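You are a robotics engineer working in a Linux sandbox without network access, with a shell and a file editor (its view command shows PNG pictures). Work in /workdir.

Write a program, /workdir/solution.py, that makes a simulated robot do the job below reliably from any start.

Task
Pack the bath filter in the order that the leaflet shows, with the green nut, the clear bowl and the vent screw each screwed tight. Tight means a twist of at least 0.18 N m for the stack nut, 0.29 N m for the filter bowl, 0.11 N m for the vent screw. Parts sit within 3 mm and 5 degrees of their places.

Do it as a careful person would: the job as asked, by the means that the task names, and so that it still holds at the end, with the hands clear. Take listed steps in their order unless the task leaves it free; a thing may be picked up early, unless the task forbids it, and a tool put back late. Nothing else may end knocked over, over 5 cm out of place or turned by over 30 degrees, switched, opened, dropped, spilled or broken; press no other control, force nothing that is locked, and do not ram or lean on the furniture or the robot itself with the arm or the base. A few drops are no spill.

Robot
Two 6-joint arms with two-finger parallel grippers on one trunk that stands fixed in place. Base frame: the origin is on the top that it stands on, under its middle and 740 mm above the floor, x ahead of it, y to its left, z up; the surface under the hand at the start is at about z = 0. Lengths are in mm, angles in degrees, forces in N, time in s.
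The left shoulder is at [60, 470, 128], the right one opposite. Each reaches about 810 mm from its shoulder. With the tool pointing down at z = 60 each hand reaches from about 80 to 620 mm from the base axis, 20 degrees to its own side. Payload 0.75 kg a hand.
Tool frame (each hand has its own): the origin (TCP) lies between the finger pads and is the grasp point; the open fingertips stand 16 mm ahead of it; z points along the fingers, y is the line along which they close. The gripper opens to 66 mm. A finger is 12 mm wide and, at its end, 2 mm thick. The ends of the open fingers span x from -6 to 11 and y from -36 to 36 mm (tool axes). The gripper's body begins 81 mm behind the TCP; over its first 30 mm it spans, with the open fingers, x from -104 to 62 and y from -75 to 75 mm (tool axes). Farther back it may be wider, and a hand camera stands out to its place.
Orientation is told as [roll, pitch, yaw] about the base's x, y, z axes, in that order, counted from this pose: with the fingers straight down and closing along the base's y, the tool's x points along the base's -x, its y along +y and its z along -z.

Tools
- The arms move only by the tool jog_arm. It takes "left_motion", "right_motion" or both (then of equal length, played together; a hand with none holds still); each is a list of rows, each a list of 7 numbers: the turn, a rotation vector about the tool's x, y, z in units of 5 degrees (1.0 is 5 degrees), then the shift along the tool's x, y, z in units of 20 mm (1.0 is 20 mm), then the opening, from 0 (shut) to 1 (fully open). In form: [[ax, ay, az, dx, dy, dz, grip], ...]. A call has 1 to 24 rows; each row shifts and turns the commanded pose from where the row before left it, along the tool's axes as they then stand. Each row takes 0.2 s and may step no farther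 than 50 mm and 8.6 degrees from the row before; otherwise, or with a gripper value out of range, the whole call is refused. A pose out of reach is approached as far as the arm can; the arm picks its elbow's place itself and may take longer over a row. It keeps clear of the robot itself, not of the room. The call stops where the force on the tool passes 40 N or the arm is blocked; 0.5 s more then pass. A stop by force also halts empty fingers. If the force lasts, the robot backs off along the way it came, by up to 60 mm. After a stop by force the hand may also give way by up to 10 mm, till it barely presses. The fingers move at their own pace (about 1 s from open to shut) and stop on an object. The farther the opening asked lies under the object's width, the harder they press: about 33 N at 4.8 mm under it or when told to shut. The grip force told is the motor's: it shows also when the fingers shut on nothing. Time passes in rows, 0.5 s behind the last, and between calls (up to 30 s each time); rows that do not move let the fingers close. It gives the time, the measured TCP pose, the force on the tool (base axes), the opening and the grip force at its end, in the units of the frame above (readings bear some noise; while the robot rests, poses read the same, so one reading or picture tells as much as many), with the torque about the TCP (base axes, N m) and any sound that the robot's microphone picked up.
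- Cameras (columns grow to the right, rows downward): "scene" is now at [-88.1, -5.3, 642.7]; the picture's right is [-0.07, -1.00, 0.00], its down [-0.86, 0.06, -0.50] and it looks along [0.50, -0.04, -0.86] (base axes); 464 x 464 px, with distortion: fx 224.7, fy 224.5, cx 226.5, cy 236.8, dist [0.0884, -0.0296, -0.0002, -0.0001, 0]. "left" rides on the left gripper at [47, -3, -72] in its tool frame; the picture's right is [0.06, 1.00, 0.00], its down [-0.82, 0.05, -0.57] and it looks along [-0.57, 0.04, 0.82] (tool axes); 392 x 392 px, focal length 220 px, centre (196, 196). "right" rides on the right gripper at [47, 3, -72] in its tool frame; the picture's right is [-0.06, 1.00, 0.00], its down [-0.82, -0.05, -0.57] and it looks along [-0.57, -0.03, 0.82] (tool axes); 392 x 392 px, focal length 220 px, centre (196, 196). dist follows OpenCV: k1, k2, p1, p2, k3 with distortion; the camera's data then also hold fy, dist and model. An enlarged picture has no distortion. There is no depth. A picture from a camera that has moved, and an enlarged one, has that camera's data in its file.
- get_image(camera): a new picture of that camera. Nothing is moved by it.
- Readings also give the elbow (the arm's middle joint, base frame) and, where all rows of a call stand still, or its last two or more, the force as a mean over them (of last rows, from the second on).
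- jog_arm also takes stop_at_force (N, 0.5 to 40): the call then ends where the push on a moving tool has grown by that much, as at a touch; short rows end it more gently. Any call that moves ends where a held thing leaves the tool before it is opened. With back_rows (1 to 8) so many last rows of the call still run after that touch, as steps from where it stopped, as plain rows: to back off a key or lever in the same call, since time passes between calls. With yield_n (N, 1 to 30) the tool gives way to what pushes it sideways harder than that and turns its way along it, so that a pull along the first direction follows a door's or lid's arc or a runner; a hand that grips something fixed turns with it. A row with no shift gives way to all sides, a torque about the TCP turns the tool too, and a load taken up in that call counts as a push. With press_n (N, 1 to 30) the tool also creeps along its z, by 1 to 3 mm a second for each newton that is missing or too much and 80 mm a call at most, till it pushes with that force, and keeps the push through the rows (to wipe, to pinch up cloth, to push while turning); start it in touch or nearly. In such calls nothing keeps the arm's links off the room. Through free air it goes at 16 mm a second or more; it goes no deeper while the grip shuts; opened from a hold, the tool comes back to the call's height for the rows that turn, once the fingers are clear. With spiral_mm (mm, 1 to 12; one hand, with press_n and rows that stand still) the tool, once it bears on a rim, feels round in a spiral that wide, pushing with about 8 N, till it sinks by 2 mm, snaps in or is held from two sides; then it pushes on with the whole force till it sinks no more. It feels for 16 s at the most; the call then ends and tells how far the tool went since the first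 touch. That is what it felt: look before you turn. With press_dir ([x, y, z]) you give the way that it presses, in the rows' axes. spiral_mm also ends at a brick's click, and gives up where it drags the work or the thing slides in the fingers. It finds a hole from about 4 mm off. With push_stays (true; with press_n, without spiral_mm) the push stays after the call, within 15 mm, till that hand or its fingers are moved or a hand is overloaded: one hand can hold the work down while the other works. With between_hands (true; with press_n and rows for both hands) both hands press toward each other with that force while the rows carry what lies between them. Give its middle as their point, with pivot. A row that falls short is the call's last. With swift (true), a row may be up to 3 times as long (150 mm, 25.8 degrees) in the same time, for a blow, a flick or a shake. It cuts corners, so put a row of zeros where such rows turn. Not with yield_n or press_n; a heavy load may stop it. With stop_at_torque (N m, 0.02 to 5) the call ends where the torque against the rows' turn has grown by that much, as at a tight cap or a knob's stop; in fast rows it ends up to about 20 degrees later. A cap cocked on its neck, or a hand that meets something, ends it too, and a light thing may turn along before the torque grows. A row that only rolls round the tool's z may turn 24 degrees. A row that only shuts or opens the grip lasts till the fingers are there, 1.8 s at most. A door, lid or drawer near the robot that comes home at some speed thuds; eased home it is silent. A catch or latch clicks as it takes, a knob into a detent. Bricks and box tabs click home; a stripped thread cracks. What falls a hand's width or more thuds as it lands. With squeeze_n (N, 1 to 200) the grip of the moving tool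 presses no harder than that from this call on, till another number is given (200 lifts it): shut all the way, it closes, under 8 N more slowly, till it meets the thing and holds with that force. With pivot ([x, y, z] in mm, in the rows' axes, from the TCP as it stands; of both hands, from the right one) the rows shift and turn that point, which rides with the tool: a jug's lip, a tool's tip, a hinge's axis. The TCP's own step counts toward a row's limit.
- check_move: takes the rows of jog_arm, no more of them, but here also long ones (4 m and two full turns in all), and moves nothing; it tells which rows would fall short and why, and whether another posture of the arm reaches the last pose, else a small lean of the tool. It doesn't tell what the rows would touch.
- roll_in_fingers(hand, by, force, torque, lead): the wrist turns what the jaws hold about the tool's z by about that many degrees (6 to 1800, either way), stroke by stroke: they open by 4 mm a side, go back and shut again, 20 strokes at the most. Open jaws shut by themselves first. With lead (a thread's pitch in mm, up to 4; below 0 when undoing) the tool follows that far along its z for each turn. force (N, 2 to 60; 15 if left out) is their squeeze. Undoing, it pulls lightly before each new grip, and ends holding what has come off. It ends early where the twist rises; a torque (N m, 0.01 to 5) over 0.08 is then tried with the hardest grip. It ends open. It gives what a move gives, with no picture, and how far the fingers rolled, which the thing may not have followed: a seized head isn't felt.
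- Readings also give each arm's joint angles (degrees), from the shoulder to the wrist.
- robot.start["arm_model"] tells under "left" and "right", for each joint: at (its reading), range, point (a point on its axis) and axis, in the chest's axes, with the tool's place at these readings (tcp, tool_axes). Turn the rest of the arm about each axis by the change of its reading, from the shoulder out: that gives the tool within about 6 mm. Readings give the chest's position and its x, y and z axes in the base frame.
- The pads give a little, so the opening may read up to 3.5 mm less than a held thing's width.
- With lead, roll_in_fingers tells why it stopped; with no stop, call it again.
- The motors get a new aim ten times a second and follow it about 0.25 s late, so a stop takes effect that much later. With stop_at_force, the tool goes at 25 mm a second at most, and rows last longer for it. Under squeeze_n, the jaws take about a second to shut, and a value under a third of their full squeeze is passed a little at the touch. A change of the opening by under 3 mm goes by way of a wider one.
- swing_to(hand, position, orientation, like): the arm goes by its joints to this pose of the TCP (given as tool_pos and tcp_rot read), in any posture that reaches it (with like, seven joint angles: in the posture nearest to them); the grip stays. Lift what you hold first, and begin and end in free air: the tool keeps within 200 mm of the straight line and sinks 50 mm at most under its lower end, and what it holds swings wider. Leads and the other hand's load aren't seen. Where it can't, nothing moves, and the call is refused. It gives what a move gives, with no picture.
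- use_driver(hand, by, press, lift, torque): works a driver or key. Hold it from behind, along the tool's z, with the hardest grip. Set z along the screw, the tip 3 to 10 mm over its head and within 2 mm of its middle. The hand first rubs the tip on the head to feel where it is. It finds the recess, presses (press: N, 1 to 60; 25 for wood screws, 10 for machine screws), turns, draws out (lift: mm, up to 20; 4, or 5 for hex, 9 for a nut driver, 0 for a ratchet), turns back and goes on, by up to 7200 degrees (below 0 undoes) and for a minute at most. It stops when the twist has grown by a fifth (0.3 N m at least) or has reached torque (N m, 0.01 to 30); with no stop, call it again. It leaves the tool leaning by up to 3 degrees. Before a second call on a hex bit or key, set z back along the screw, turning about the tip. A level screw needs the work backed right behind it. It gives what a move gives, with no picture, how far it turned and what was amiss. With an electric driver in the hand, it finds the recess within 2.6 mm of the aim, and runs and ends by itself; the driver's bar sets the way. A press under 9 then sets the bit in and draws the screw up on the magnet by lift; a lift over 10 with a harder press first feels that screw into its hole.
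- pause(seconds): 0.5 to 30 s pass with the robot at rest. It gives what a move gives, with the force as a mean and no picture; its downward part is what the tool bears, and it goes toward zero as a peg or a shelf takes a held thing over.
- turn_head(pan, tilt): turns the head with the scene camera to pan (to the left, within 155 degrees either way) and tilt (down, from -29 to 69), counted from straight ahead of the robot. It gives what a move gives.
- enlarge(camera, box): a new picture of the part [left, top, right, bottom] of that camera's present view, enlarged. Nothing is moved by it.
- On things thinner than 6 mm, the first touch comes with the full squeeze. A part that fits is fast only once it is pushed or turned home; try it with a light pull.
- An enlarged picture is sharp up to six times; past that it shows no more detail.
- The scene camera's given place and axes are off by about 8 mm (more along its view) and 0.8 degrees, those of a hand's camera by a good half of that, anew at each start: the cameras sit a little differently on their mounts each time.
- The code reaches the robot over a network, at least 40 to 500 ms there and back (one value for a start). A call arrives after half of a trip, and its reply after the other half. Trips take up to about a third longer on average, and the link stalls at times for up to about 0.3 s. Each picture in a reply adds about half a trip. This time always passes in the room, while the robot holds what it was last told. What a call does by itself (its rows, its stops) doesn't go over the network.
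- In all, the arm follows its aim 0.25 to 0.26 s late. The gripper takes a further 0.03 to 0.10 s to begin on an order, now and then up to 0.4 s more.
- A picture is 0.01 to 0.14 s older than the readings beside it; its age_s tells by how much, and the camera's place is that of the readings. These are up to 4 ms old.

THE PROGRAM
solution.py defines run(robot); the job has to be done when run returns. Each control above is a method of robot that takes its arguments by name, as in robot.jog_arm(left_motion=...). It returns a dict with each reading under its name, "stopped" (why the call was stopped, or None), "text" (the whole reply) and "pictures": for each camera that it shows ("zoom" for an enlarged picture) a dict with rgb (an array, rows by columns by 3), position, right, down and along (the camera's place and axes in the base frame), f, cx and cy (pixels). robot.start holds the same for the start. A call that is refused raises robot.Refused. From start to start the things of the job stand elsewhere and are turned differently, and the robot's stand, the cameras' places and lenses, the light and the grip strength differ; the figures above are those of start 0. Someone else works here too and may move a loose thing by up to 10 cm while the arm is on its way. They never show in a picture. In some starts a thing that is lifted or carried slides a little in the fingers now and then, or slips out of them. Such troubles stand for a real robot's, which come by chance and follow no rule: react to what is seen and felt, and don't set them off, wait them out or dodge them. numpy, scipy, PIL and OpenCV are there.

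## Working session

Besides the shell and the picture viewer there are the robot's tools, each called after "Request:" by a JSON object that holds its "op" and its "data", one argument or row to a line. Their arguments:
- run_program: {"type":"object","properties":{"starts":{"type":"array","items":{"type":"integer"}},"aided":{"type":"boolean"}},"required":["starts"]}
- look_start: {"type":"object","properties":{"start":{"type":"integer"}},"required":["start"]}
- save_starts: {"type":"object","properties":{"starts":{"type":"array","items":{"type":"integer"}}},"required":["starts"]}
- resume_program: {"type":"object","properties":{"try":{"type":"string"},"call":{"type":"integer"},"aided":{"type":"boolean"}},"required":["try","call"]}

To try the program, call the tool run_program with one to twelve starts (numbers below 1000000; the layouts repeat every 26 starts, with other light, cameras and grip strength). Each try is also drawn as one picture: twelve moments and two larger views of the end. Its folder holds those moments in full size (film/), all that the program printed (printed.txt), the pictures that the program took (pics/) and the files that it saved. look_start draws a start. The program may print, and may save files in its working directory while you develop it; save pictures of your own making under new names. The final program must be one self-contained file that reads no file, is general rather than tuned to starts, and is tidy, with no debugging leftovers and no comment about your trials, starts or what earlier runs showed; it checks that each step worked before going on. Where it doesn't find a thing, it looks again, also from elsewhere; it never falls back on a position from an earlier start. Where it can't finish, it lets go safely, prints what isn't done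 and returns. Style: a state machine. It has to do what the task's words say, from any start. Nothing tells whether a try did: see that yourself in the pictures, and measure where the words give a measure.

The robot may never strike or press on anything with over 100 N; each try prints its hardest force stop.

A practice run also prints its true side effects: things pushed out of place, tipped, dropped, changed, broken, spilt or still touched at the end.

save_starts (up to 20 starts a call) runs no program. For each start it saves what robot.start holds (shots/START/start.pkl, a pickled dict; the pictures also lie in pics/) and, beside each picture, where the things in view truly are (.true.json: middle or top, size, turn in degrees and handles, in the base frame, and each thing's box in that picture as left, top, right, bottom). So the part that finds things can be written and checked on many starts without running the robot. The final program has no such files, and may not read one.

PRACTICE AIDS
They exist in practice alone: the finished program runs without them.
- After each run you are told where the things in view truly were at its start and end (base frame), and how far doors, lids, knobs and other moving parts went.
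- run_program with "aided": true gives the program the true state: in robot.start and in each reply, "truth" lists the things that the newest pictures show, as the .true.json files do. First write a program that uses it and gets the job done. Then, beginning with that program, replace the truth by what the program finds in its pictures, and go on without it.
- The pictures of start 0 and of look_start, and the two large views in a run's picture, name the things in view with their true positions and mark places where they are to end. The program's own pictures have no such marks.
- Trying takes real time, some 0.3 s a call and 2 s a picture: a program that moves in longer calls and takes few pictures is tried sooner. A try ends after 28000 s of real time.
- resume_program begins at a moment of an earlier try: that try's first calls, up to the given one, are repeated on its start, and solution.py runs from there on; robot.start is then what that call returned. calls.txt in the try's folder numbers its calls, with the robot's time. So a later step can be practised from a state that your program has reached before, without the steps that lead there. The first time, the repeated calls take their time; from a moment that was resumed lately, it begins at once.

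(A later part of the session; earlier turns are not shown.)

View /workdir/v/a.png

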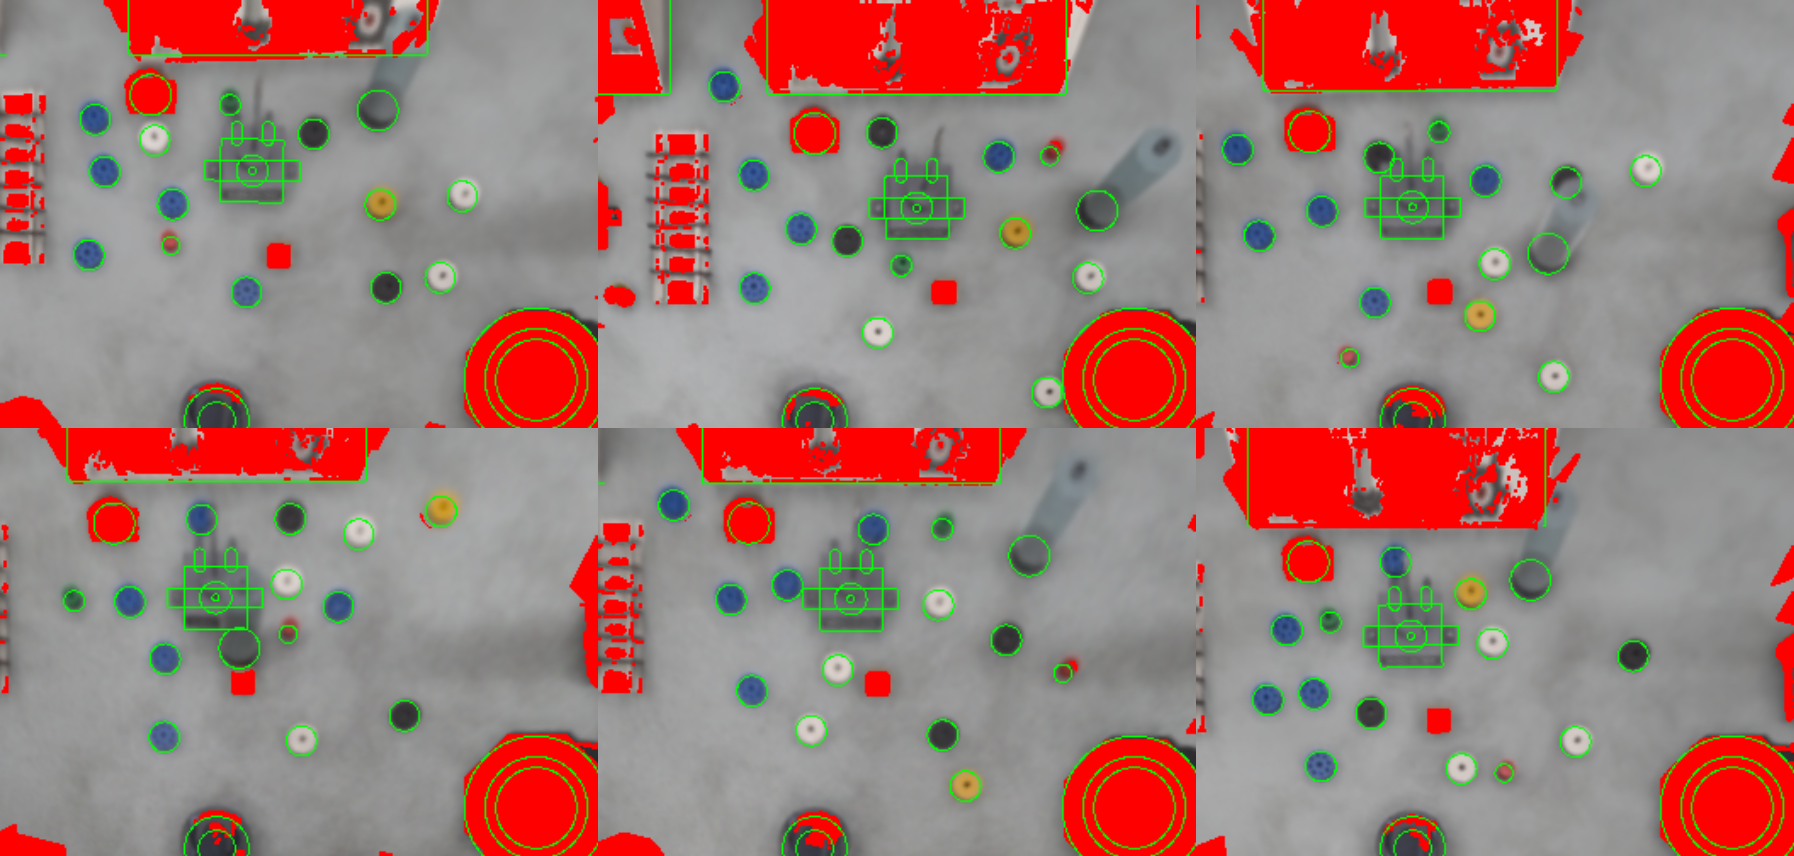

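```bash
cd /workdir && ls && wc -l src/*.py && cat src/a_geometry.py && cat src/e_arm.py && cat src/f_plan.py
```

```text
__pycache__
an1.py
an2.py
an3.py
an4.py
an5.py
an6.py
an7.py
build.sh
dev.py
exp2.py
exp3.py
exp4.py
exp5.py
kin.py
lib.py
mont.py
montage.py
ov.py
pics
runs
shots
solution.py
src
start0
t1.py
t2.py
t3.py
t4.py
t5.py
t6.py
t7.py
t_cal.py
t_fing.py
t_fing2.py
t_head.py
t_model.py
v
x1.py
  131 src/a_geometry.py
  444 src/b_vision.py
  183 src/c_calib.py
  131 src/d_world.py
  108 src/e_arm.py
   64 src/f_plan.py
 1061 total
"""Packs the bath filter.

Lengths are in mm and angles in degrees. "True" poses lie in the frame of the bench, as the
cameras see it; "read" poses are what the motors report. A calibration made from the first
pictures turns the one into the other.
"""
from dataclasses import dataclass, field

import cv2
import numpy as np
from scipy import ndimage
from scipy.optimize import least_squares
from scipy.spatial.transform import Rotation

# ---------------------------------------------------------------------------- geometry

UP = np.array([0.0, 0.0, 1.0])
TOOL_DOWN = np.diag([-1.0, 1.0, -1.0])
HANDS = ("right", "left")
SHOULDER = {"left": np.array([60.0, 470.0, 128.0]), "right": np.array([60.0, -470.0, 128.0])}
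UPPER_ARM = np.array([59.6, 0.0, 300.0])
FOREARM = 300.0
WRIST_TO_TCP = 200.0
FINGERTIP = 16.0
FULL_OPENING = 66.0
JOINT_RANGE = np.array([[-170, -95, 26, -165, -100, -165], [170, 66, 165, 165, 122, 165]], float)


def norm(v):
    return np.linalg.norm(v, axis=-1)


def unit(v):
    return v / norm(v)[..., None]


def turn(vector):
    """The rotation matrix of a rotation vector."""
    return cv2.Rodrigues(np.radians(np.asarray(vector, float)))[0]


def turn_vector(matrix):
    return np.degrees(Rotation.from_matrix(matrix).as_rotvec())


def about_y(angle):
    c, s = np.cos(np.radians(angle)), np.sin(np.radians(angle))
    return np.array([[c, 0, s], [0, 1, 0], [-s, 0, c]])


def about_z(angle):
    c, s = np.cos(np.radians(angle)), np.sin(np.radians(angle))
    return np.array([[c, -s, 0], [s, c, 0], [0, 0, 1]])


def from_rpy(angles):
    return Rotation.from_euler("xyz", angles, degrees=True).as_matrix() @ TOOL_DOWN


def to_rpy(axes):
    return Rotation.from_matrix(axes @ TOOL_DOWN).as_euler("xyz", degrees=True)


def bearing(v):
    return np.degrees(np.arctan2(v[1], v[0]))


def angle_between(a, b):
    return np.degrees(np.arccos(np.clip(unit(a) @ unit(b), -1, 1)))


def at_height(points, z):
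    return np.asarray(points) * [1, 1, 0] + z * UP


def leaning(heading, lean, spin=0.0):
    """Tool axes with the fingers pointing down and by `lean` toward `heading`.

    The camera trails on the low side, unless the tool is spun about its own axis.
    """
    return about_z(heading) @ about_y(-lean) @ TOOL_DOWN @ about_z(spin)


def outward(hand, point):
    """The heading in which this arm stretches to the point."""
    return bearing(point - SHOULDER[hand])


def chain(hand, q):
    """Elbow, wrist, TCP, tool axes and the three pitch axes at the six joint angles q."""
    upper = about_z(q[0]) @ about_y(q[1])
    fore = upper @ about_y(q[2])
    rolled = fore @ about_z(q[3])
    tool = rolled @ about_y(q[4]) @ about_z(q[5])
    elbow = SHOULDER[hand] + upper @ UPPER_ARM
    wrist = elbow + FOREARM * fore[:, 2]
    return elbow, wrist, wrist + WRIST_TO_TCP * tool[:, 2], tool, (upper[:, 1], fore[:, 1], rolled[:, 1])


def forward(hand, q):
    return chain(hand, q)[2:4]


def inverse(hand, p, axes):
    """Joint angles for a pose, elbow up; a pose too far gives the stretched arm."""
    w = p - WRIST_TO_TCP * axes[:, 2] - SHOULDER[hand]
    upper = norm(UPPER_ARM)
    crank = np.degrees(np.arctan2(UPPER_ARM[0], UPPER_ARM[2]))
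    bend = np.arccos(np.clip((w @ w - upper ** 2 - FOREARM ** 2) / (2 * upper * FOREARM), -1, 1))
    rise = np.arctan2(np.hypot(w[0], w[1]), w[2]) - np.arctan2(FOREARM * np.sin(bend), upper + FOREARM * np.cos(bend))
    q = [bearing(w), np.degrees(rise) - crank, np.degrees(bend) + crank]
    m = (about_z(q[0]) @ about_y(q[1] + q[2])).T @ axes
    wrist = np.arctan2(m[1, 2], m[0, 2]), np.arccos(np.clip(m[2, 2], -1, 1)), np.arctan2(m[2, 1], -m[2, 0])
    return np.r_[q, np.degrees(wrist)]


def in_range(q):
    return bool(np.all((q >= JOINT_RANGE[0]) & (q <= JOINT_RANGE[1])))


def gravity_load(hand, q):
    """Rough torques (N m) that the arm's own weight puts on its joints."""
    elbow, wrist, _, tool, pitch = chain(hand, q)
    shoulder = SHOULDER[hand]
    masses = np.array([0.8, 0.7, 0.9])
    centres = np.array([(shoulder + elbow) / 2, (elbow + wrist) / 2, wrist + 80 * tool[:, 2]])
    load = np.zeros(6)
    for k, (joint, pivot) in enumerate(((1, shoulder), (2, elbow), (4, wrist))):
        arm = masses[k:] @ (centres[k:] - pivot)
        load[joint] = 0.00981 * (arm[0] * pitch[k][1] - arm[1] * pitch[k][0])
    return load


# ---------------------------------------------------------------------------- the arms


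class Arm:
    """One arm, moved in true poses. It leads each joint by its sag and its friction."""

    ROW_SHIFT, ROW_TURN, ROWS = 36.0, 6.5, 24

    def __init__(self, robot, hand):
        self.robot, self.hand = robot, hand
        self.model = ArmModel(hand)
        self.grip = 1.0
        self.command = None
        self.trim = np.zeros((2, 6))
        self.note(robot.start)
        p, axes = forward(hand, self.q)
        self.camera_bias = robot.start["pictures"][hand]["position"] - p - axes @ self.model.mount[0]

    def note(self, reply):
        """Takes over the readings of a reply."""
        self.q = inverse(self.hand, np.array(reply[self.hand + "_tool_pos"]), from_rpy(reply[self.hand + "_tcp_rot"]))
        self.opening = reply[self.hand + "_width"]
        self.moment = np.array(reply[self.hand + "_moment"])
        if reply["stopped"]:
            self.command = None
        return reply

    @property
    def pose(self):
        return self.model.true_pose(self.q)

    def joints_of_camera(self, eye, axes):
        tool = axes @ self.model.mount[1].T
        return inverse(self.hand, eye - self.camera_bias - tool @ self.model.mount[0], tool)

    def lead(self, q, sense):
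        """The joint command under which the joints, moving in these senses, come to rest at q."""
        load = gravity_load(self.hand, q)
        sag = [0, 0.09, 0, 0, 0, 0] + load * [0, 0.14, 0.12, 0, 0.3, 0]
        friction = [0.13, 0.16, 0, 0.12, 0.12, 0.11] + np.abs(load) * [0, 0.09, 0.08, 0, 0, 0]
        rising = (1 + sense) / 2
        return q - sag + sense * friction + rising * self.trim[1] + (1 - rising) * self.trim[0]

    def resume(self):
        """Makes the commanded pose known again after a call that chose its own."""
        self.command = forward(self.hand, self.lead(self.q, np.zeros(6)))
        self.note(self.robot.swing_to(hand=self.hand, position=self.command[0].tolist(),
                                      orientation=to_rpy(self.command[1]).tolist()))

    def rows_to(self, p, axes):
        """Rows that take the command to this read pose."""
        p0, axes0 = self.command
        step = turn_vector(axes0.T @ axes)
        count = int(max(norm(p - p0) / 49, norm(step) / 8.5)) + 1
        self.command = p, axes
        return [np.r_[step / count / 5, (p - p0) @ axes0 @ turn(step * k / count) / count / 20, self.grip].tolist()
                for k in range(count)]

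    def send(self, rows, **options):
        for first in range(0, len(rows), self.ROWS):
            reply = self.note(self.robot.jog_arm(**{self.hand + "_motion": rows[first:first + self.ROWS]}, **options))
            if reply["stopped"]:
                break
        return reply

    def follow(self, joints, learn=True, **options):
        """Passes through these read joint angles, one to a row."""
        if self.command is None:
            self.resume()
        command, rows, at = self.command, [], self.q
        for q in joints:
            sense = np.where(np.abs(q - at) > 0.012, np.sign(q - at), 0)
            at = np.where(sense != 0, q, at)
            rows += self.rows_to(*forward(self.hand, self.lead(q, sense)))
        reply = self.send(rows, **options)
        if learn and not reply["stopped"]:
            miss = np.clip(q - self.q, -0.4, 0.4)
            self.trim = np.clip(self.trim + 0.9 * miss * np.array([sense <= 0, sense >= 0]), -0.8, 0.8)
        return reply

    def line(self, p, axes=None, step=12.0):
        """Read joint angles along the straight line from here to a true pose."""
        p0, axes0 = self.pose
        change = np.zeros(3) if axes is None else turn_vector(axes0.T @ axes)
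        count = int(max(norm(p - p0) / step, norm(change) / self.ROW_TURN)) + 1
        return [self.model.joints_for(p0 + t * (p - p0), axes0 @ turn(t * change))
                for t in np.arange(1, count + 1) / count]

    def move(self, p, axes=None, step=12.0, **options):
        return self.follow(self.line(p, axes, step), **options)

    def sweep(self, stations):
        """Goes by the joints through these read joint angles, easing in and out."""
        stations = np.array([self.q, *stations])
        lengths = [max(np.abs(b - a).sum() / 2 / self.ROW_TURN, np.abs(b - a).max() / self.ROW_TURN,
                       norm(forward(self.hand, b)[0] - forward(self.hand, a)[0]) / self.ROW_SHIFT, 1e-3)
                   for a, b in zip(stations, stations[1:])]
        marks = np.r_[0, np.cumsum(lengths)]
        count = int(marks[-1]) + 3
        pace = np.cumsum(np.minimum(np.minimum(np.arange(count) + 1, count - np.arange(count)), 2.5))
        return self.follow(np.array([np.interp(pace / pace[-1] * marks[-1], marks, column) for column in stations.T]).T)

    def set_opening(self, width, **options):
        """Moves the fingers alone; 0 shuts them as hard as they can."""
        self.grip = float(np.clip(width / FULL_OPENING, 0, 1))
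        return self.send([[0, 0, 0, 0, 0, 0, self.grip]], **options)


# ---------------------------------------------------------------------------- planning

STACK = ("grid disc", "felt pad", "grid disc", "carbon pad", "grid disc", "felt pad",
         "grid disc", "carbon pad", "grid disc", "felt pad", "press disc")
LEAFLET_ORDER = ("seal ring", *STACK, "stack nut", "filter bowl", "vent screw")

# A hand that leans this much lets the rod pass between its finger rail and its bracket.
THREADING_LEAN = 24.0
HOVER_GAP = 22.0
LOOK_HEIGHT = 45.0


@dataclass
class Hold:
    """How a hand holds an upright part: its attitude, and the part's middle in the tool frame."""
    arm: Arm
    lean: float
    spin: float
    seat: np.ndarray
    opening: float

    def pose(self, centre, heading):
        axes = leaning(heading, self.lean, self.spin)
        return centre - axes @ self.seat, axes

    def joints(self, centre, heading):
        return self.arm.model.joints_for(*self.pose(centre, heading))


def fingertip_hold(arm, part, lean, spin, gap):
    """The hold in which the fingertips reach down the part's side almost to its lower edge."""
    axes = leaning(0, lean, spin)
    corners = np.array([[-6, 0, FINGERTIP], [8.4, 0, FINGERTIP + 0.5]]) @ axes.T
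    lowest = corners[:, 2].min()
    pinch = axes @ [2.0, 0, FINGERTIP - 2]
    depth = {"filter bowl": 32.0, "vent screw": 13.0}.get(part.kind, 2 * part.shape.half - 1.0)
    if part.kind == "seal ring" and part.centre[2] > 8:
        depth = 5.0
    if part.kind == "filter bowl":
        pinch = axes @ [1.0, 0, FINGERTIP - 10]
    middle = at_height(pinch, lowest + depth - part.shape.half)
    return Hold(arm, lean, spin, middle @ axes, min(2 * (part.shape.radius + gap), FULL_OPENING))


def headings_about(hand, point, step=10):
    """Headings, beginning with the one in which the arm stretches to the point."""
    return [(outward(hand, point) + side * off, off) for off in range(0, 181, step) for side in ((1, -1) if off % 180 else (1,))]


def best_heading(world, hold, centre, heights, enough, **options):
    """The heading that leaves most room with the part's middle at these heights over `centre`."""
    best = -np.inf, None
    for heading, off in headings_about(hold.arm.hand, centre):
        bonus = -off / 60
        if best[0] >= enough + bonus:
            break
        joints = [hold.joints(centre + height * UP, heading) for height in heights]
        if all(in_range(q) for q in joints):
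            room = min(world.arm_clearance(hold.arm, q, hold.opening, **options) for q in joints)
            if min(room, enough) + bonus > best[0]:
                best = min(room, enough) + bonus, heading
    return best
```

```bash
cd /workdir && cat src/b_vision.py
```

```text
# ---------------------------------------------------------------------------- the parts


@dataclass(frozen=True)
class Shape:
    """A round part; `low` and `high` are the heights of its body as it lies loose."""
    radius: float
    low: float
    high: float
    count: int = 1

    @property
    def half(self):
        return (self.high - self.low) / 2

    @property
    def middle(self):
        return (self.high + self.low) / 2


SHAPES = {
    "seal ring": Shape(29, 12, 16),
    "grid disc": Shape(21, 0, 8, 5),
    "felt pad": Shape(21, 0, 8, 3),
    "carbon pad": Shape(21, 0, 8, 2),
    "press disc": Shape(21, 0, 8),
    "stack nut": Shape(13.9, 0, 14),
    "vent screw": Shape(11.9, 7, 21),
}
RING_BORE = 24.0
BOWL = Shape(28.5, 0, 130)
BOWL_FOOT, BOWL_SHOULDER, NIPPLE_RADIUS, VENT_BORE = 16.8, 122.0, 9.0, 3.7

# The head: its box, the threaded boss on it and the rod, with their heights over the bench.
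BOX_HALF, BOX_TOP = 44.6, 28.4
BOSS_RADIUS, BOSS_TOP = 22.0, 43.6
ROD_RADIUS, ROD_END_RADIUS, ROD_TOP = 3.87, 3.2, 148.6

# The part of the bench on which the things of the job may lie.
BENCH_X = (-10.0, 620.0)
BENCH_Y = (-560.0, 320.0)
ROBOT_FEET = ((np.zeros(2), 45.0), (SHOULDER["left"][:2], 100.0), (SHOULDER["right"][:2], 100.0))

# ---------------------------------------------------------------------------- pictures

# A finger's outline in the tool frame: x, y beyond the pad, z.
FINGER = np.array([[x, y, z] for z, xs, ys in ((16.5, (-2, 8.5), (0, 2)), (-20, (-9, 15), (0, 21)), (-55, (-28, 33), (0, 26)))
                   for x in xs for y in ys], float)


class View:
    """One picture, with colours relative to the bench's, and the camera that took it."""

    def __init__(self, picture, camera, arm=None):
        self.camera = camera
        self.rgb = picture["rgb"].astype(np.float32)
        self.size = self.rgb.shape[0]
        self.focal = np.array([picture["f"], picture.get("fy", picture["f"])])
        self.centre = np.array([picture["cx"], picture["cy"]])
        self.dist = picture.get("dist")
        self.told = (np.array(picture["position"], float),
                     np.array([picture[k] for k in ("right", "down", "along")], float).T)
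        self.eye, self.axes = self.told
        self.joints = None if arm is None else arm.joints_of_camera(*self.told)
        self.opening = None if arm is None else arm.opening
        self.tool = None
        self.bench = self.colour = None
        self.cues = {}
        self.masks = {}

    def local(self, points):
        return (points - self.eye) @ self.axes

    def project(self, points):
        c = self.local(points)
        xy = c[..., :2] / np.maximum(c[..., 2:], 1e-3)
        if self.dist is not None:
            r2 = np.minimum((xy ** 2).sum(-1, keepdims=True), 3.0)
            xy = xy * (1 + self.dist[0] * r2 + self.dist[1] * r2 ** 2)
        return xy * self.focal + self.centre

    def pixels_per_mm(self, point):
        return self.focal[0] / max(self.local(point)[2], 1.0)

    def inside(self, uv, margin=2):
        u, v = uv[..., 0], uv[..., 1]
        return (np.minimum(u, v) > margin) & (np.maximum(u, v) < self.size - margin)

    @staticmethod
    def sample(image, uv):
        uv = (np.clip(uv, -10, 5000) - 0.5).astype(np.float32)
        flat = uv if uv.ndim == 3 else uv.reshape(1, -1, 2)
        out = cv2.remap(image, flat[..., 0], flat[..., 1], cv2.INTER_LINEAR, borderMode=cv2.BORDER_REPLICATE)
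        return out.reshape(uv.shape[:-1] + image.shape[2:])

    def shows(self, points, margin=2.0):
        """Which points lie in the picture, and `margin` mm clear of this camera's own fingers."""
        uv = self.project(points)
        shown = self.inside(uv) & (self.local(points)[..., 2] > 20)
        if self.tool is None:
            return shown
        p, axes = self.tool
        key = tuple(np.round(self.local(p) / 0.3))
        if key not in self.masks:
            free = np.ones((self.size, self.size), np.uint8)
            for side in (-1, 1):
                corners = p + ((FINGER + [0, self.opening / 2, 0]) * [1, side, 1]) @ axes.T
                cv2.fillConvexPoly(free, cv2.convexHull(np.clip(self.project(corners), -3e4, 3e4).astype(np.int32)), 0)
            self.masks = {key: np.minimum(cv2.distanceTransform(free, cv2.DIST_L2, 3) / self.pixels_per_mm(p), 99)}
        return shown & (self.sample(self.masks[key], uv) > margin)

    def bench_colour(self):
        """The bench's colour in this picture, or None where too little of it shows."""
        grid = np.stack(np.meshgrid(np.arange(80, 500, 5.0), np.arange(-400, 250, 5.0), [0.0]), -1).reshape(-1, 3)
        uv = self.project(grid)
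        values = self.sample(self.rgb, uv[self.inside(uv)]) if self.inside(uv).sum() > 300 else np.zeros((0, 3))
        values = values[(values.mean(1) > 65) & (np.ptp(values, axis=1) < 0.22 * values.mean(1))]
        return np.median(values, axis=0) if len(values) > 250 else None

    def bench_colour_in(self, zoom):
        """The bench's colour in an enlarged part of this picture, which is exposed anew."""
        pixels = np.stack(np.meshgrid(*[np.linspace(10, zoom.size - 10, 30)] * 2), -1)
        rays = np.dstack([(pixels - zoom.centre) / zoom.focal, np.ones((30, 30))])
        here = self.sample(self.rgb, self.project(zoom.eye + 100 * rays @ zoom.axes.T))
        return self.bench * np.median((zoom.sample(zoom.rgb, pixels) + 1) / (here + 1), axis=(0, 1))

    def balance(self, bench):
        self.bench = bench
        self.colour = cv2.GaussianBlur(self.rgb, (0, 0), 0.7) / bench.astype(np.float32)
        self.cues = {}

    def cue(self, kind):
        """How much each pixel has the colour of that kind of part: about 1 on it, 0 on the bench."""
        if kind not in self.cues:
            r, g, b = np.moveaxis(self.colour, 2, 0)
            light = (r + g + b) / 3
            scale = light + 0.15
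            rules = {
                "grid disc": lambda: (b - r) / scale / 0.62,
                "felt pad": lambda: (np.minimum(np.minimum(r, g), b) - 1) / 0.33,
                "carbon pad": lambda: (1 - np.maximum(np.maximum(r, g), b)) / 0.6,
                "press disc": lambda: (g - b - 0.3 * np.abs(r - 1.3 * g)) / scale / 0.65,
                "stack nut": lambda: (g - np.maximum(r, b)) / scale / 0.32,
                "vent screw": lambda: (r - g - 1.5 * np.abs(g - b)) / scale / 0.8,
                "seal ring": lambda: (r - g - np.abs(g - b)) / scale / 0.27,
                "head": lambda: cv2.GaussianBlur((b - g) / scale * (np.abs(b - r) < 0.2) * (light > 0.5), (0, 0), 1.0) / 0.055,
                "dark": lambda: -2 * np.log(light + 0.05) - 0.8,
            }
            self.cues[kind] = np.clip(rules.get(kind, rules["dark"])(), -1.5, 1.5).astype(np.float32)
        return self.cues[kind]


@dataclass
class Outline:
    """Points of a model's edges, the edges' directions, and the way from the thing outward."""
    points: np.ndarray
    along: np.ndarray
    outward: np.ndarray

    def __add__(self, other):
        return Outline(*(np.vstack(pair) for pair in zip(self.fields(), other.fields())))

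    def __getitem__(self, chosen):
        return Outline(*(values[chosen] for values in self.fields()))

    def fields(self):
        return self.points, self.along, self.outward


def circle(radius, z, count=48):
    a = (np.arange(count) + 0.5) * 2 * np.pi / count
    out = np.stack([np.cos(a), np.sin(a), 0 * a], -1)
    return Outline(radius * out + [0, 0, z], np.cross(UP, out), out)


def facing(outline, eye):
    return ((eye - outline.points) * outline.outward).sum(1) > 0


def flanks(radius, low, high, eye, count=8):
    """The two lines along which an upright cylinder on the z axis ends, as seen from `eye`."""
    spread = np.degrees(np.arccos(min(radius / max(norm(eye[:2]), 1e-6), 1.0)))
    out = np.repeat([about_z(bearing(eye) + side * spread)[:, 0] for side in (-1, 1)], count, axis=0)
    heights = np.tile(np.linspace(low, high, count), 2)
    return Outline(radius * out + heights[:, None] * UP, np.tile(UP, (2 * count, 1)), out)


def box_edges(z):
    steps = np.linspace(-36, 36, 10)
    sides = np.repeat([about_z(a) for a in (0, 90, 180, 270)], len(steps), axis=0)
    along, out = sides[:, :, 1], sides[:, :, 0]
    return Outline(BOX_HALF * out + np.tile(steps, 4)[:, None] * along + z * UP, along, out)


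def silhouette(top, bottom, eye):
    near = facing(top, eye)
    return top[~near] + bottom[near]


def brow(top, eye):
    """The upper edge of a shaded wall that faces the eye."""
    return Outline(top.points, top.along, np.tile(UP, (len(top.points), 1)))[facing(top, eye)]


def bowl_outline(eye):
    sole = circle(BOWL.radius, -BOWL.half, 64)
    nipple = silhouette(circle(NIPPLE_RADIUS, BOWL.half, 24), circle(NIPPLE_RADIUS, BOWL_SHOULDER - BOWL.half, 24), eye)
    return nipple + sole[facing(sole, eye)] + brow(circle(BOWL.radius, BOWL_FOOT - BOWL.half, 64), eye)


def rod_outline(eye):
    rims = box_edges(BOX_TOP) + circle(BOSS_RADIUS, BOSS_TOP, 32) + circle(ROD_END_RADIUS, ROD_TOP, 24)
    return rims[~facing(rims, eye)] + flanks(ROD_RADIUS, 70, ROD_TOP - 3, eye, 20)


def part_outline(kind, eye):
    """The edges at which a thing's colour ends, in its own frame, as seen from `eye`."""
    if kind == "head":
        return box_edges(BOX_TOP)
    if kind == "rod":
        return rod_outline(eye)
    if kind == "filter bowl":
        return bowl_outline(eye)
    shape = SHAPES[kind]
    top, bottom = circle(shape.radius, shape.half), circle(shape.radius, -shape.half)
    if kind == "felt pad":
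        return top
    near = facing(top, eye)
    outline = silhouette(top, bottom, eye)
    if shape.half > 5 and norm(eye[:2]) > 0.35 * eye[2]:
        outline += flanks(shape.radius, -0.6 * shape.half, 0.6 * shape.half, eye, 4)
    if kind == "seal ring":
        bore = circle(RING_BORE, shape.half)[near] + circle(RING_BORE, -shape.half)[~near]
        outline += Outline(bore.points, bore.along, -bore.outward)
    return outline


def trace(view, image, points, along, outward, reach, signed=True):
    """Looks across each projected edge for the place where `image` falls most steeply.

    Gives the places found, the directions looked in, and the height of the step there.
    """
    uv = view.project(points)
    tangent = view.project(points + 0.05 * along) - uv
    normal = unit(tangent[:, ::-1] * [1, -1] + 1e-12)
    normal *= np.where(((view.project(points + 0.05 * outward) - uv) * normal).sum(1) < 0, -1, 1)[:, None]
    step = 0.5
    offsets = step * np.arange(-np.ceil(reach / step) - 4, np.ceil(reach / step) + 5)
    profile = view.sample(image, uv[:, None] + offsets[None, :, None] * normal[:, None])
    blur = max(1.5, 0.25 * reach)
    slope = -ndimage.gaussian_filter1d(profile, blur, axis=1, order=1, mode="nearest")
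    slope = slope if signed else np.abs(slope)
    favoured = slope * np.exp(-0.4 * (offsets / reach) ** 2)
    rows, best = np.arange(len(uv)), favoured[:, 3:-3].argmax(1) + 3
    before, peak, after = (slope[rows, best + k] for k in (-1, 0, 1))
    shift = np.clip(0.5 * (before - after) / np.minimum(before - 2 * peak + after, -1e-6), -1, 1)
    return uv + (offsets[best] + step * shift)[:, None] * normal, normal, peak * 2.5 * np.hypot(blur, 2.0)


def solve(residual, x, prior, scale, rounds=4):
    """A few robust Gauss-Newton steps; `prior` gives each unknown's spread about zero."""
    for _ in range(rounds):
        r = residual(x)
        jacobian = np.stack([(residual(x + 0.01 * e) - r) / 0.01 for e in np.eye(len(x))], 1)
        weight = 1 / (1 + (r / scale) ** 2) / scale ** 2
        normal = jacobian.T @ (weight[:, None] * jacobian) + np.diag(1 / prior ** 2)
        x = x - np.linalg.solve(normal, jacobian.T @ (weight * r) + x / prior ** 2)
    return x


@dataclass
class Fit:
    """A thing's place and axes as found in pictures, with the share of its outline seen and matched."""
    kind: str
    centre: np.ndarray
    axes: np.ndarray
    visible: float
    support: float

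    @property
    def tilt(self):
        return angle_between(self.axes[:, 2], UP)


def fit_outline(views, kind, centre, axes=np.eye(3), reach=4.0, spread=(8.0, 8.0, 8.0), tilt=0.0, yaw=0.0):
    """Moves a thing's outline onto the edges in the pictures, starting `reach` mm off at most.

    `spread`, `tilt` and `yaw` tell how far it may be from the given place and axes.
    """
    prior = np.r_[spread, tilt, tilt, yaw]
    free = np.eye(6)[prior > 0]
    x = np.zeros(len(free))

    def pose(x):
        full = x @ free
        return centre + full[:3], turn(full[3:]) @ axes

    def misfit(x):
        origin, frame = pose(x)
        return np.concatenate([((view.project(origin + points @ frame.T) - found) * normal).sum(1) / span
                               for view, points, found, normal, span in edges])

    for stage in (1, 2 / 3, 1 / 3, 0):
        origin, frame = pose(x)
        edges, total, seen = [], 0, 0
        for view in views:
            outline = part_outline(kind, (view.eye - origin) @ frame)
            total += len(outline.points)
            outline = outline[view.shows(origin + outline.points @ frame.T)] if len(outline.points) else outline
            if len(outline.points) < 10:
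                continue
            seen += len(outline.points)
            ppm = view.pixels_per_mm(origin + outline.points.mean(0) @ frame.T)
            fine = max(1.3, 0.3 * ppm)
            span = fine * max(reach * ppm / fine, 1) ** stage
            found, normal, height = trace(view, view.cue(kind), origin + outline.points @ frame.T,
                                          outline.along @ frame.T, outline.outward @ frame.T, span, kind != "rod")
            strong = height > (0.08 if kind == "rod" else 0.22)
            edges.append((view, outline.points[strong], found[strong], normal[strong], span))
        if sum(len(edge[1]) for edge in edges) < 8:
            return None
        x = solve(misfit, x, prior[prior > 0], 0.35, 3)
    return Fit(kind, *pose(x), seen / total, (np.abs(misfit(x)) < 0.6).sum() / seen)


class Plan:
    """A picture laid on the level plane at height z, cut to what it shows of the bench."""

    CELL = 2.5

    def __init__(self, view, z, around=None, within=None):
        bounds = (BENCH_X, BENCH_Y) if around is None else [(c - within - 40, c + within + 40) for c in around[:2]]
        xs, ys = (np.arange(*b, self.CELL) for b in bounds)
        grid = np.stack(np.meshgrid(xs, ys, [z], indexing="ij"), -1)[:, :, 0].astype(np.float32)
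        uv = view.project(grid)
        rays = grid - view.eye
        valid = view.shows(grid, 3.0) & (-rays[..., 2] > 0.3 * norm(rays)) & (rays @ view.axes[:, 2] < view.focal[0] / 0.42)
        left, top, width, height = cv2.boundingRect(valid.astype(np.uint8))
        self.cut = np.s_[top:top + max(height, 1), left:left + max(width, 1)]
        self.view, self.points, self.uv, self.valid = view, grid, uv[self.cut], valid[self.cut].astype(np.float32)
        self.shares = {}

    def lay(self, image):
        return self.view.sample(image, self.uv)

    def mean(self, laid, inner, outer):
        """The mean over a ring about each point, and the share of that ring which the picture shows."""
        reach = int(outer / self.CELL)
        distance = self.CELL * np.hypot(*np.mgrid[-reach:reach + 1, -reach:reach + 1])
        kernel = ((distance >= inner) & (distance < outer)).astype(np.float32)
        kernel /= kernel.sum()
        if (inner, outer) not in self.shares:
            self.shares[inner, outer] = cv2.filter2D(self.valid, -1, kernel, borderType=cv2.BORDER_CONSTANT)
        share = self.shares[inner, outer]
        total = cv2.filter2D(laid * self.valid, -1, kernel, borderType=cv2.BORDER_CONSTANT)
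        return total / np.maximum(share, 0.05), share


def peaks(points, score, floor, most):
    """The best local maxima that lie off the robot's own feet."""
    tops = (score > floor) & (score == cv2.dilate(score, np.ones((13, 13), np.uint8)))
    for centre, radius in ROBOT_FEET:
        tops &= norm(points[..., :2] - centre) > radius
    return points[tops][np.argsort(-score[tops])[:most]].astype(float)


def find_parts(view, kinds=SHAPES, around=None, within=None):
    """The loose parts that a picture shows lying on the bench."""
    plan = Plan(view, 8.0, around, within)
    found = []
    for kind in kinds:
        shape = SHAPES[kind]
        cue = np.clip(plan.lay(view.cue(kind)), -0.3, 1.1)
        body, share = plan.mean(cue, RING_BORE if kind == "seal ring" else 0, shape.radius - 0.5)
        rim, _ = plan.mean(cue, shape.radius + 3, shape.radius + 10)
        score = np.where((share > 0.55) & (body > 0.38), body - np.maximum(rim, -0.1), 0)
        for peak in peaks(plan.points[plan.cut], score, 0.28, shape.count + 5):
            guess = at_height(on_level(view.eye, peak, shape.high if kind == "felt pad" else shape.middle), shape.middle)
            loose = 0.06 * norm(guess - view.eye)
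            fit = fit_outline([view], kind, guess, spread=(loose,) * 3)
            if fit and fit.visible > 0.55 and fit.support > 0.6 and norm(fit.centre - guess) < 2 * loose:
                found.append(fit)
    return found


def spot_contrast(views, kind, z, radius, rim):
    """How much a spot at height z stands out from its rim in that cue, over all pictures, all over the bench."""
    total = weight = None
    for view in views:
        plan = Plan(view, z)
        if total is None:
            total, weight = np.zeros((2,) + plan.points.shape[:2], np.float32)
        cue = np.clip(plan.lay(view.cue(kind)), -0.7, 1.0)
        body, share = plan.mean(cue, 0, radius)
        total[plan.cut] += (share > 0.7) * (body - np.maximum(plan.mean(cue, *rim)[0], -0.7 if kind == "dark" else 0))
        weight[plan.cut] += share > 0.7
    return plan.points, total / (weight + 0.3)


def edge_match(views, kind, centre, axes, within):
    """Tries the outline at every level shift up to `within`; gives the best match and its place."""
    steps = np.arange(-within, within + 1, 2.0)
    shifts = np.stack(np.meshgrid(steps, steps, [0.0]), -1).reshape(-1, 1, 3)
    total, count = 0.0, 10.0
    for view in views:
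        outline = part_outline(kind, (view.eye - centre) @ axes)
        points, out = centre + outline.points @ axes.T + shifts, 1.6 * outline.outward @ axes.T
        inner, outer = (view.sample(view.cue(kind), view.project(points + side * out)) for side in (-1, 1))
        shown = view.shows(points)
        total, count = total + (np.clip(inner - outer, -0.2, 0.5) * shown).sum(1), count + shown.sum(1)
    best = np.argmax(total / count)
    return (total / count)[best], centre + shifts[best, 0], axes


def best_fit(views, kind, spots, within, yaws=(0,)):
    """The thing at that one of the spots where its outline matches best, if it matches well."""
    matches = []
    for spot in spots:
        showing = sorted((v for v in views if v.shows(spot[None], -1)[0]), key=lambda v: -v.pixels_per_mm(spot))[:6]
        matches += [(*edge_match(showing, kind, spot, about_z(yaw), within), showing) for yaw in yaws if showing]
    if not matches:
        return None
    match, centre, axes, showing = max(matches, key=lambda m: m[0])
    fit = fit_outline(showing, kind, centre, axes, spread=(4.0, 4.0, 2.0), yaw=5.0 * (len(yaws) > 1))
    return fit if fit and match > 0.2 and match * fit.support > 0.12 else None


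def find_head(views):
    spots = peaks(*spot_contrast(views, "head", BOX_TOP, 43, (68, 85)), 0.15, 3)
    return best_fit(views, "head", [at_height(spot, 0) for spot in spots], 22, range(-40, 41, 8))


def find_bowl(views):
    points, foot = spot_contrast(views, "dark", 9.0, 27, (33, 42))
    nipple = spot_contrast(views, "dark", 127.0, 9, (12, 22))[1]
    spots = peaks(points, np.maximum(foot, 0) * (np.maximum(nipple, 0) + 0.04), 0.01, 16)
    return best_fit(views, "filter bowl", [at_height(spot, BOWL.middle) for spot in spots], 10)


def on_level(eye, point, z):
    """Where the ray from the eye through the point meets the level z."""
    return eye + (point - eye) * (z - eye[2]) / (point[2] - eye[2])
```

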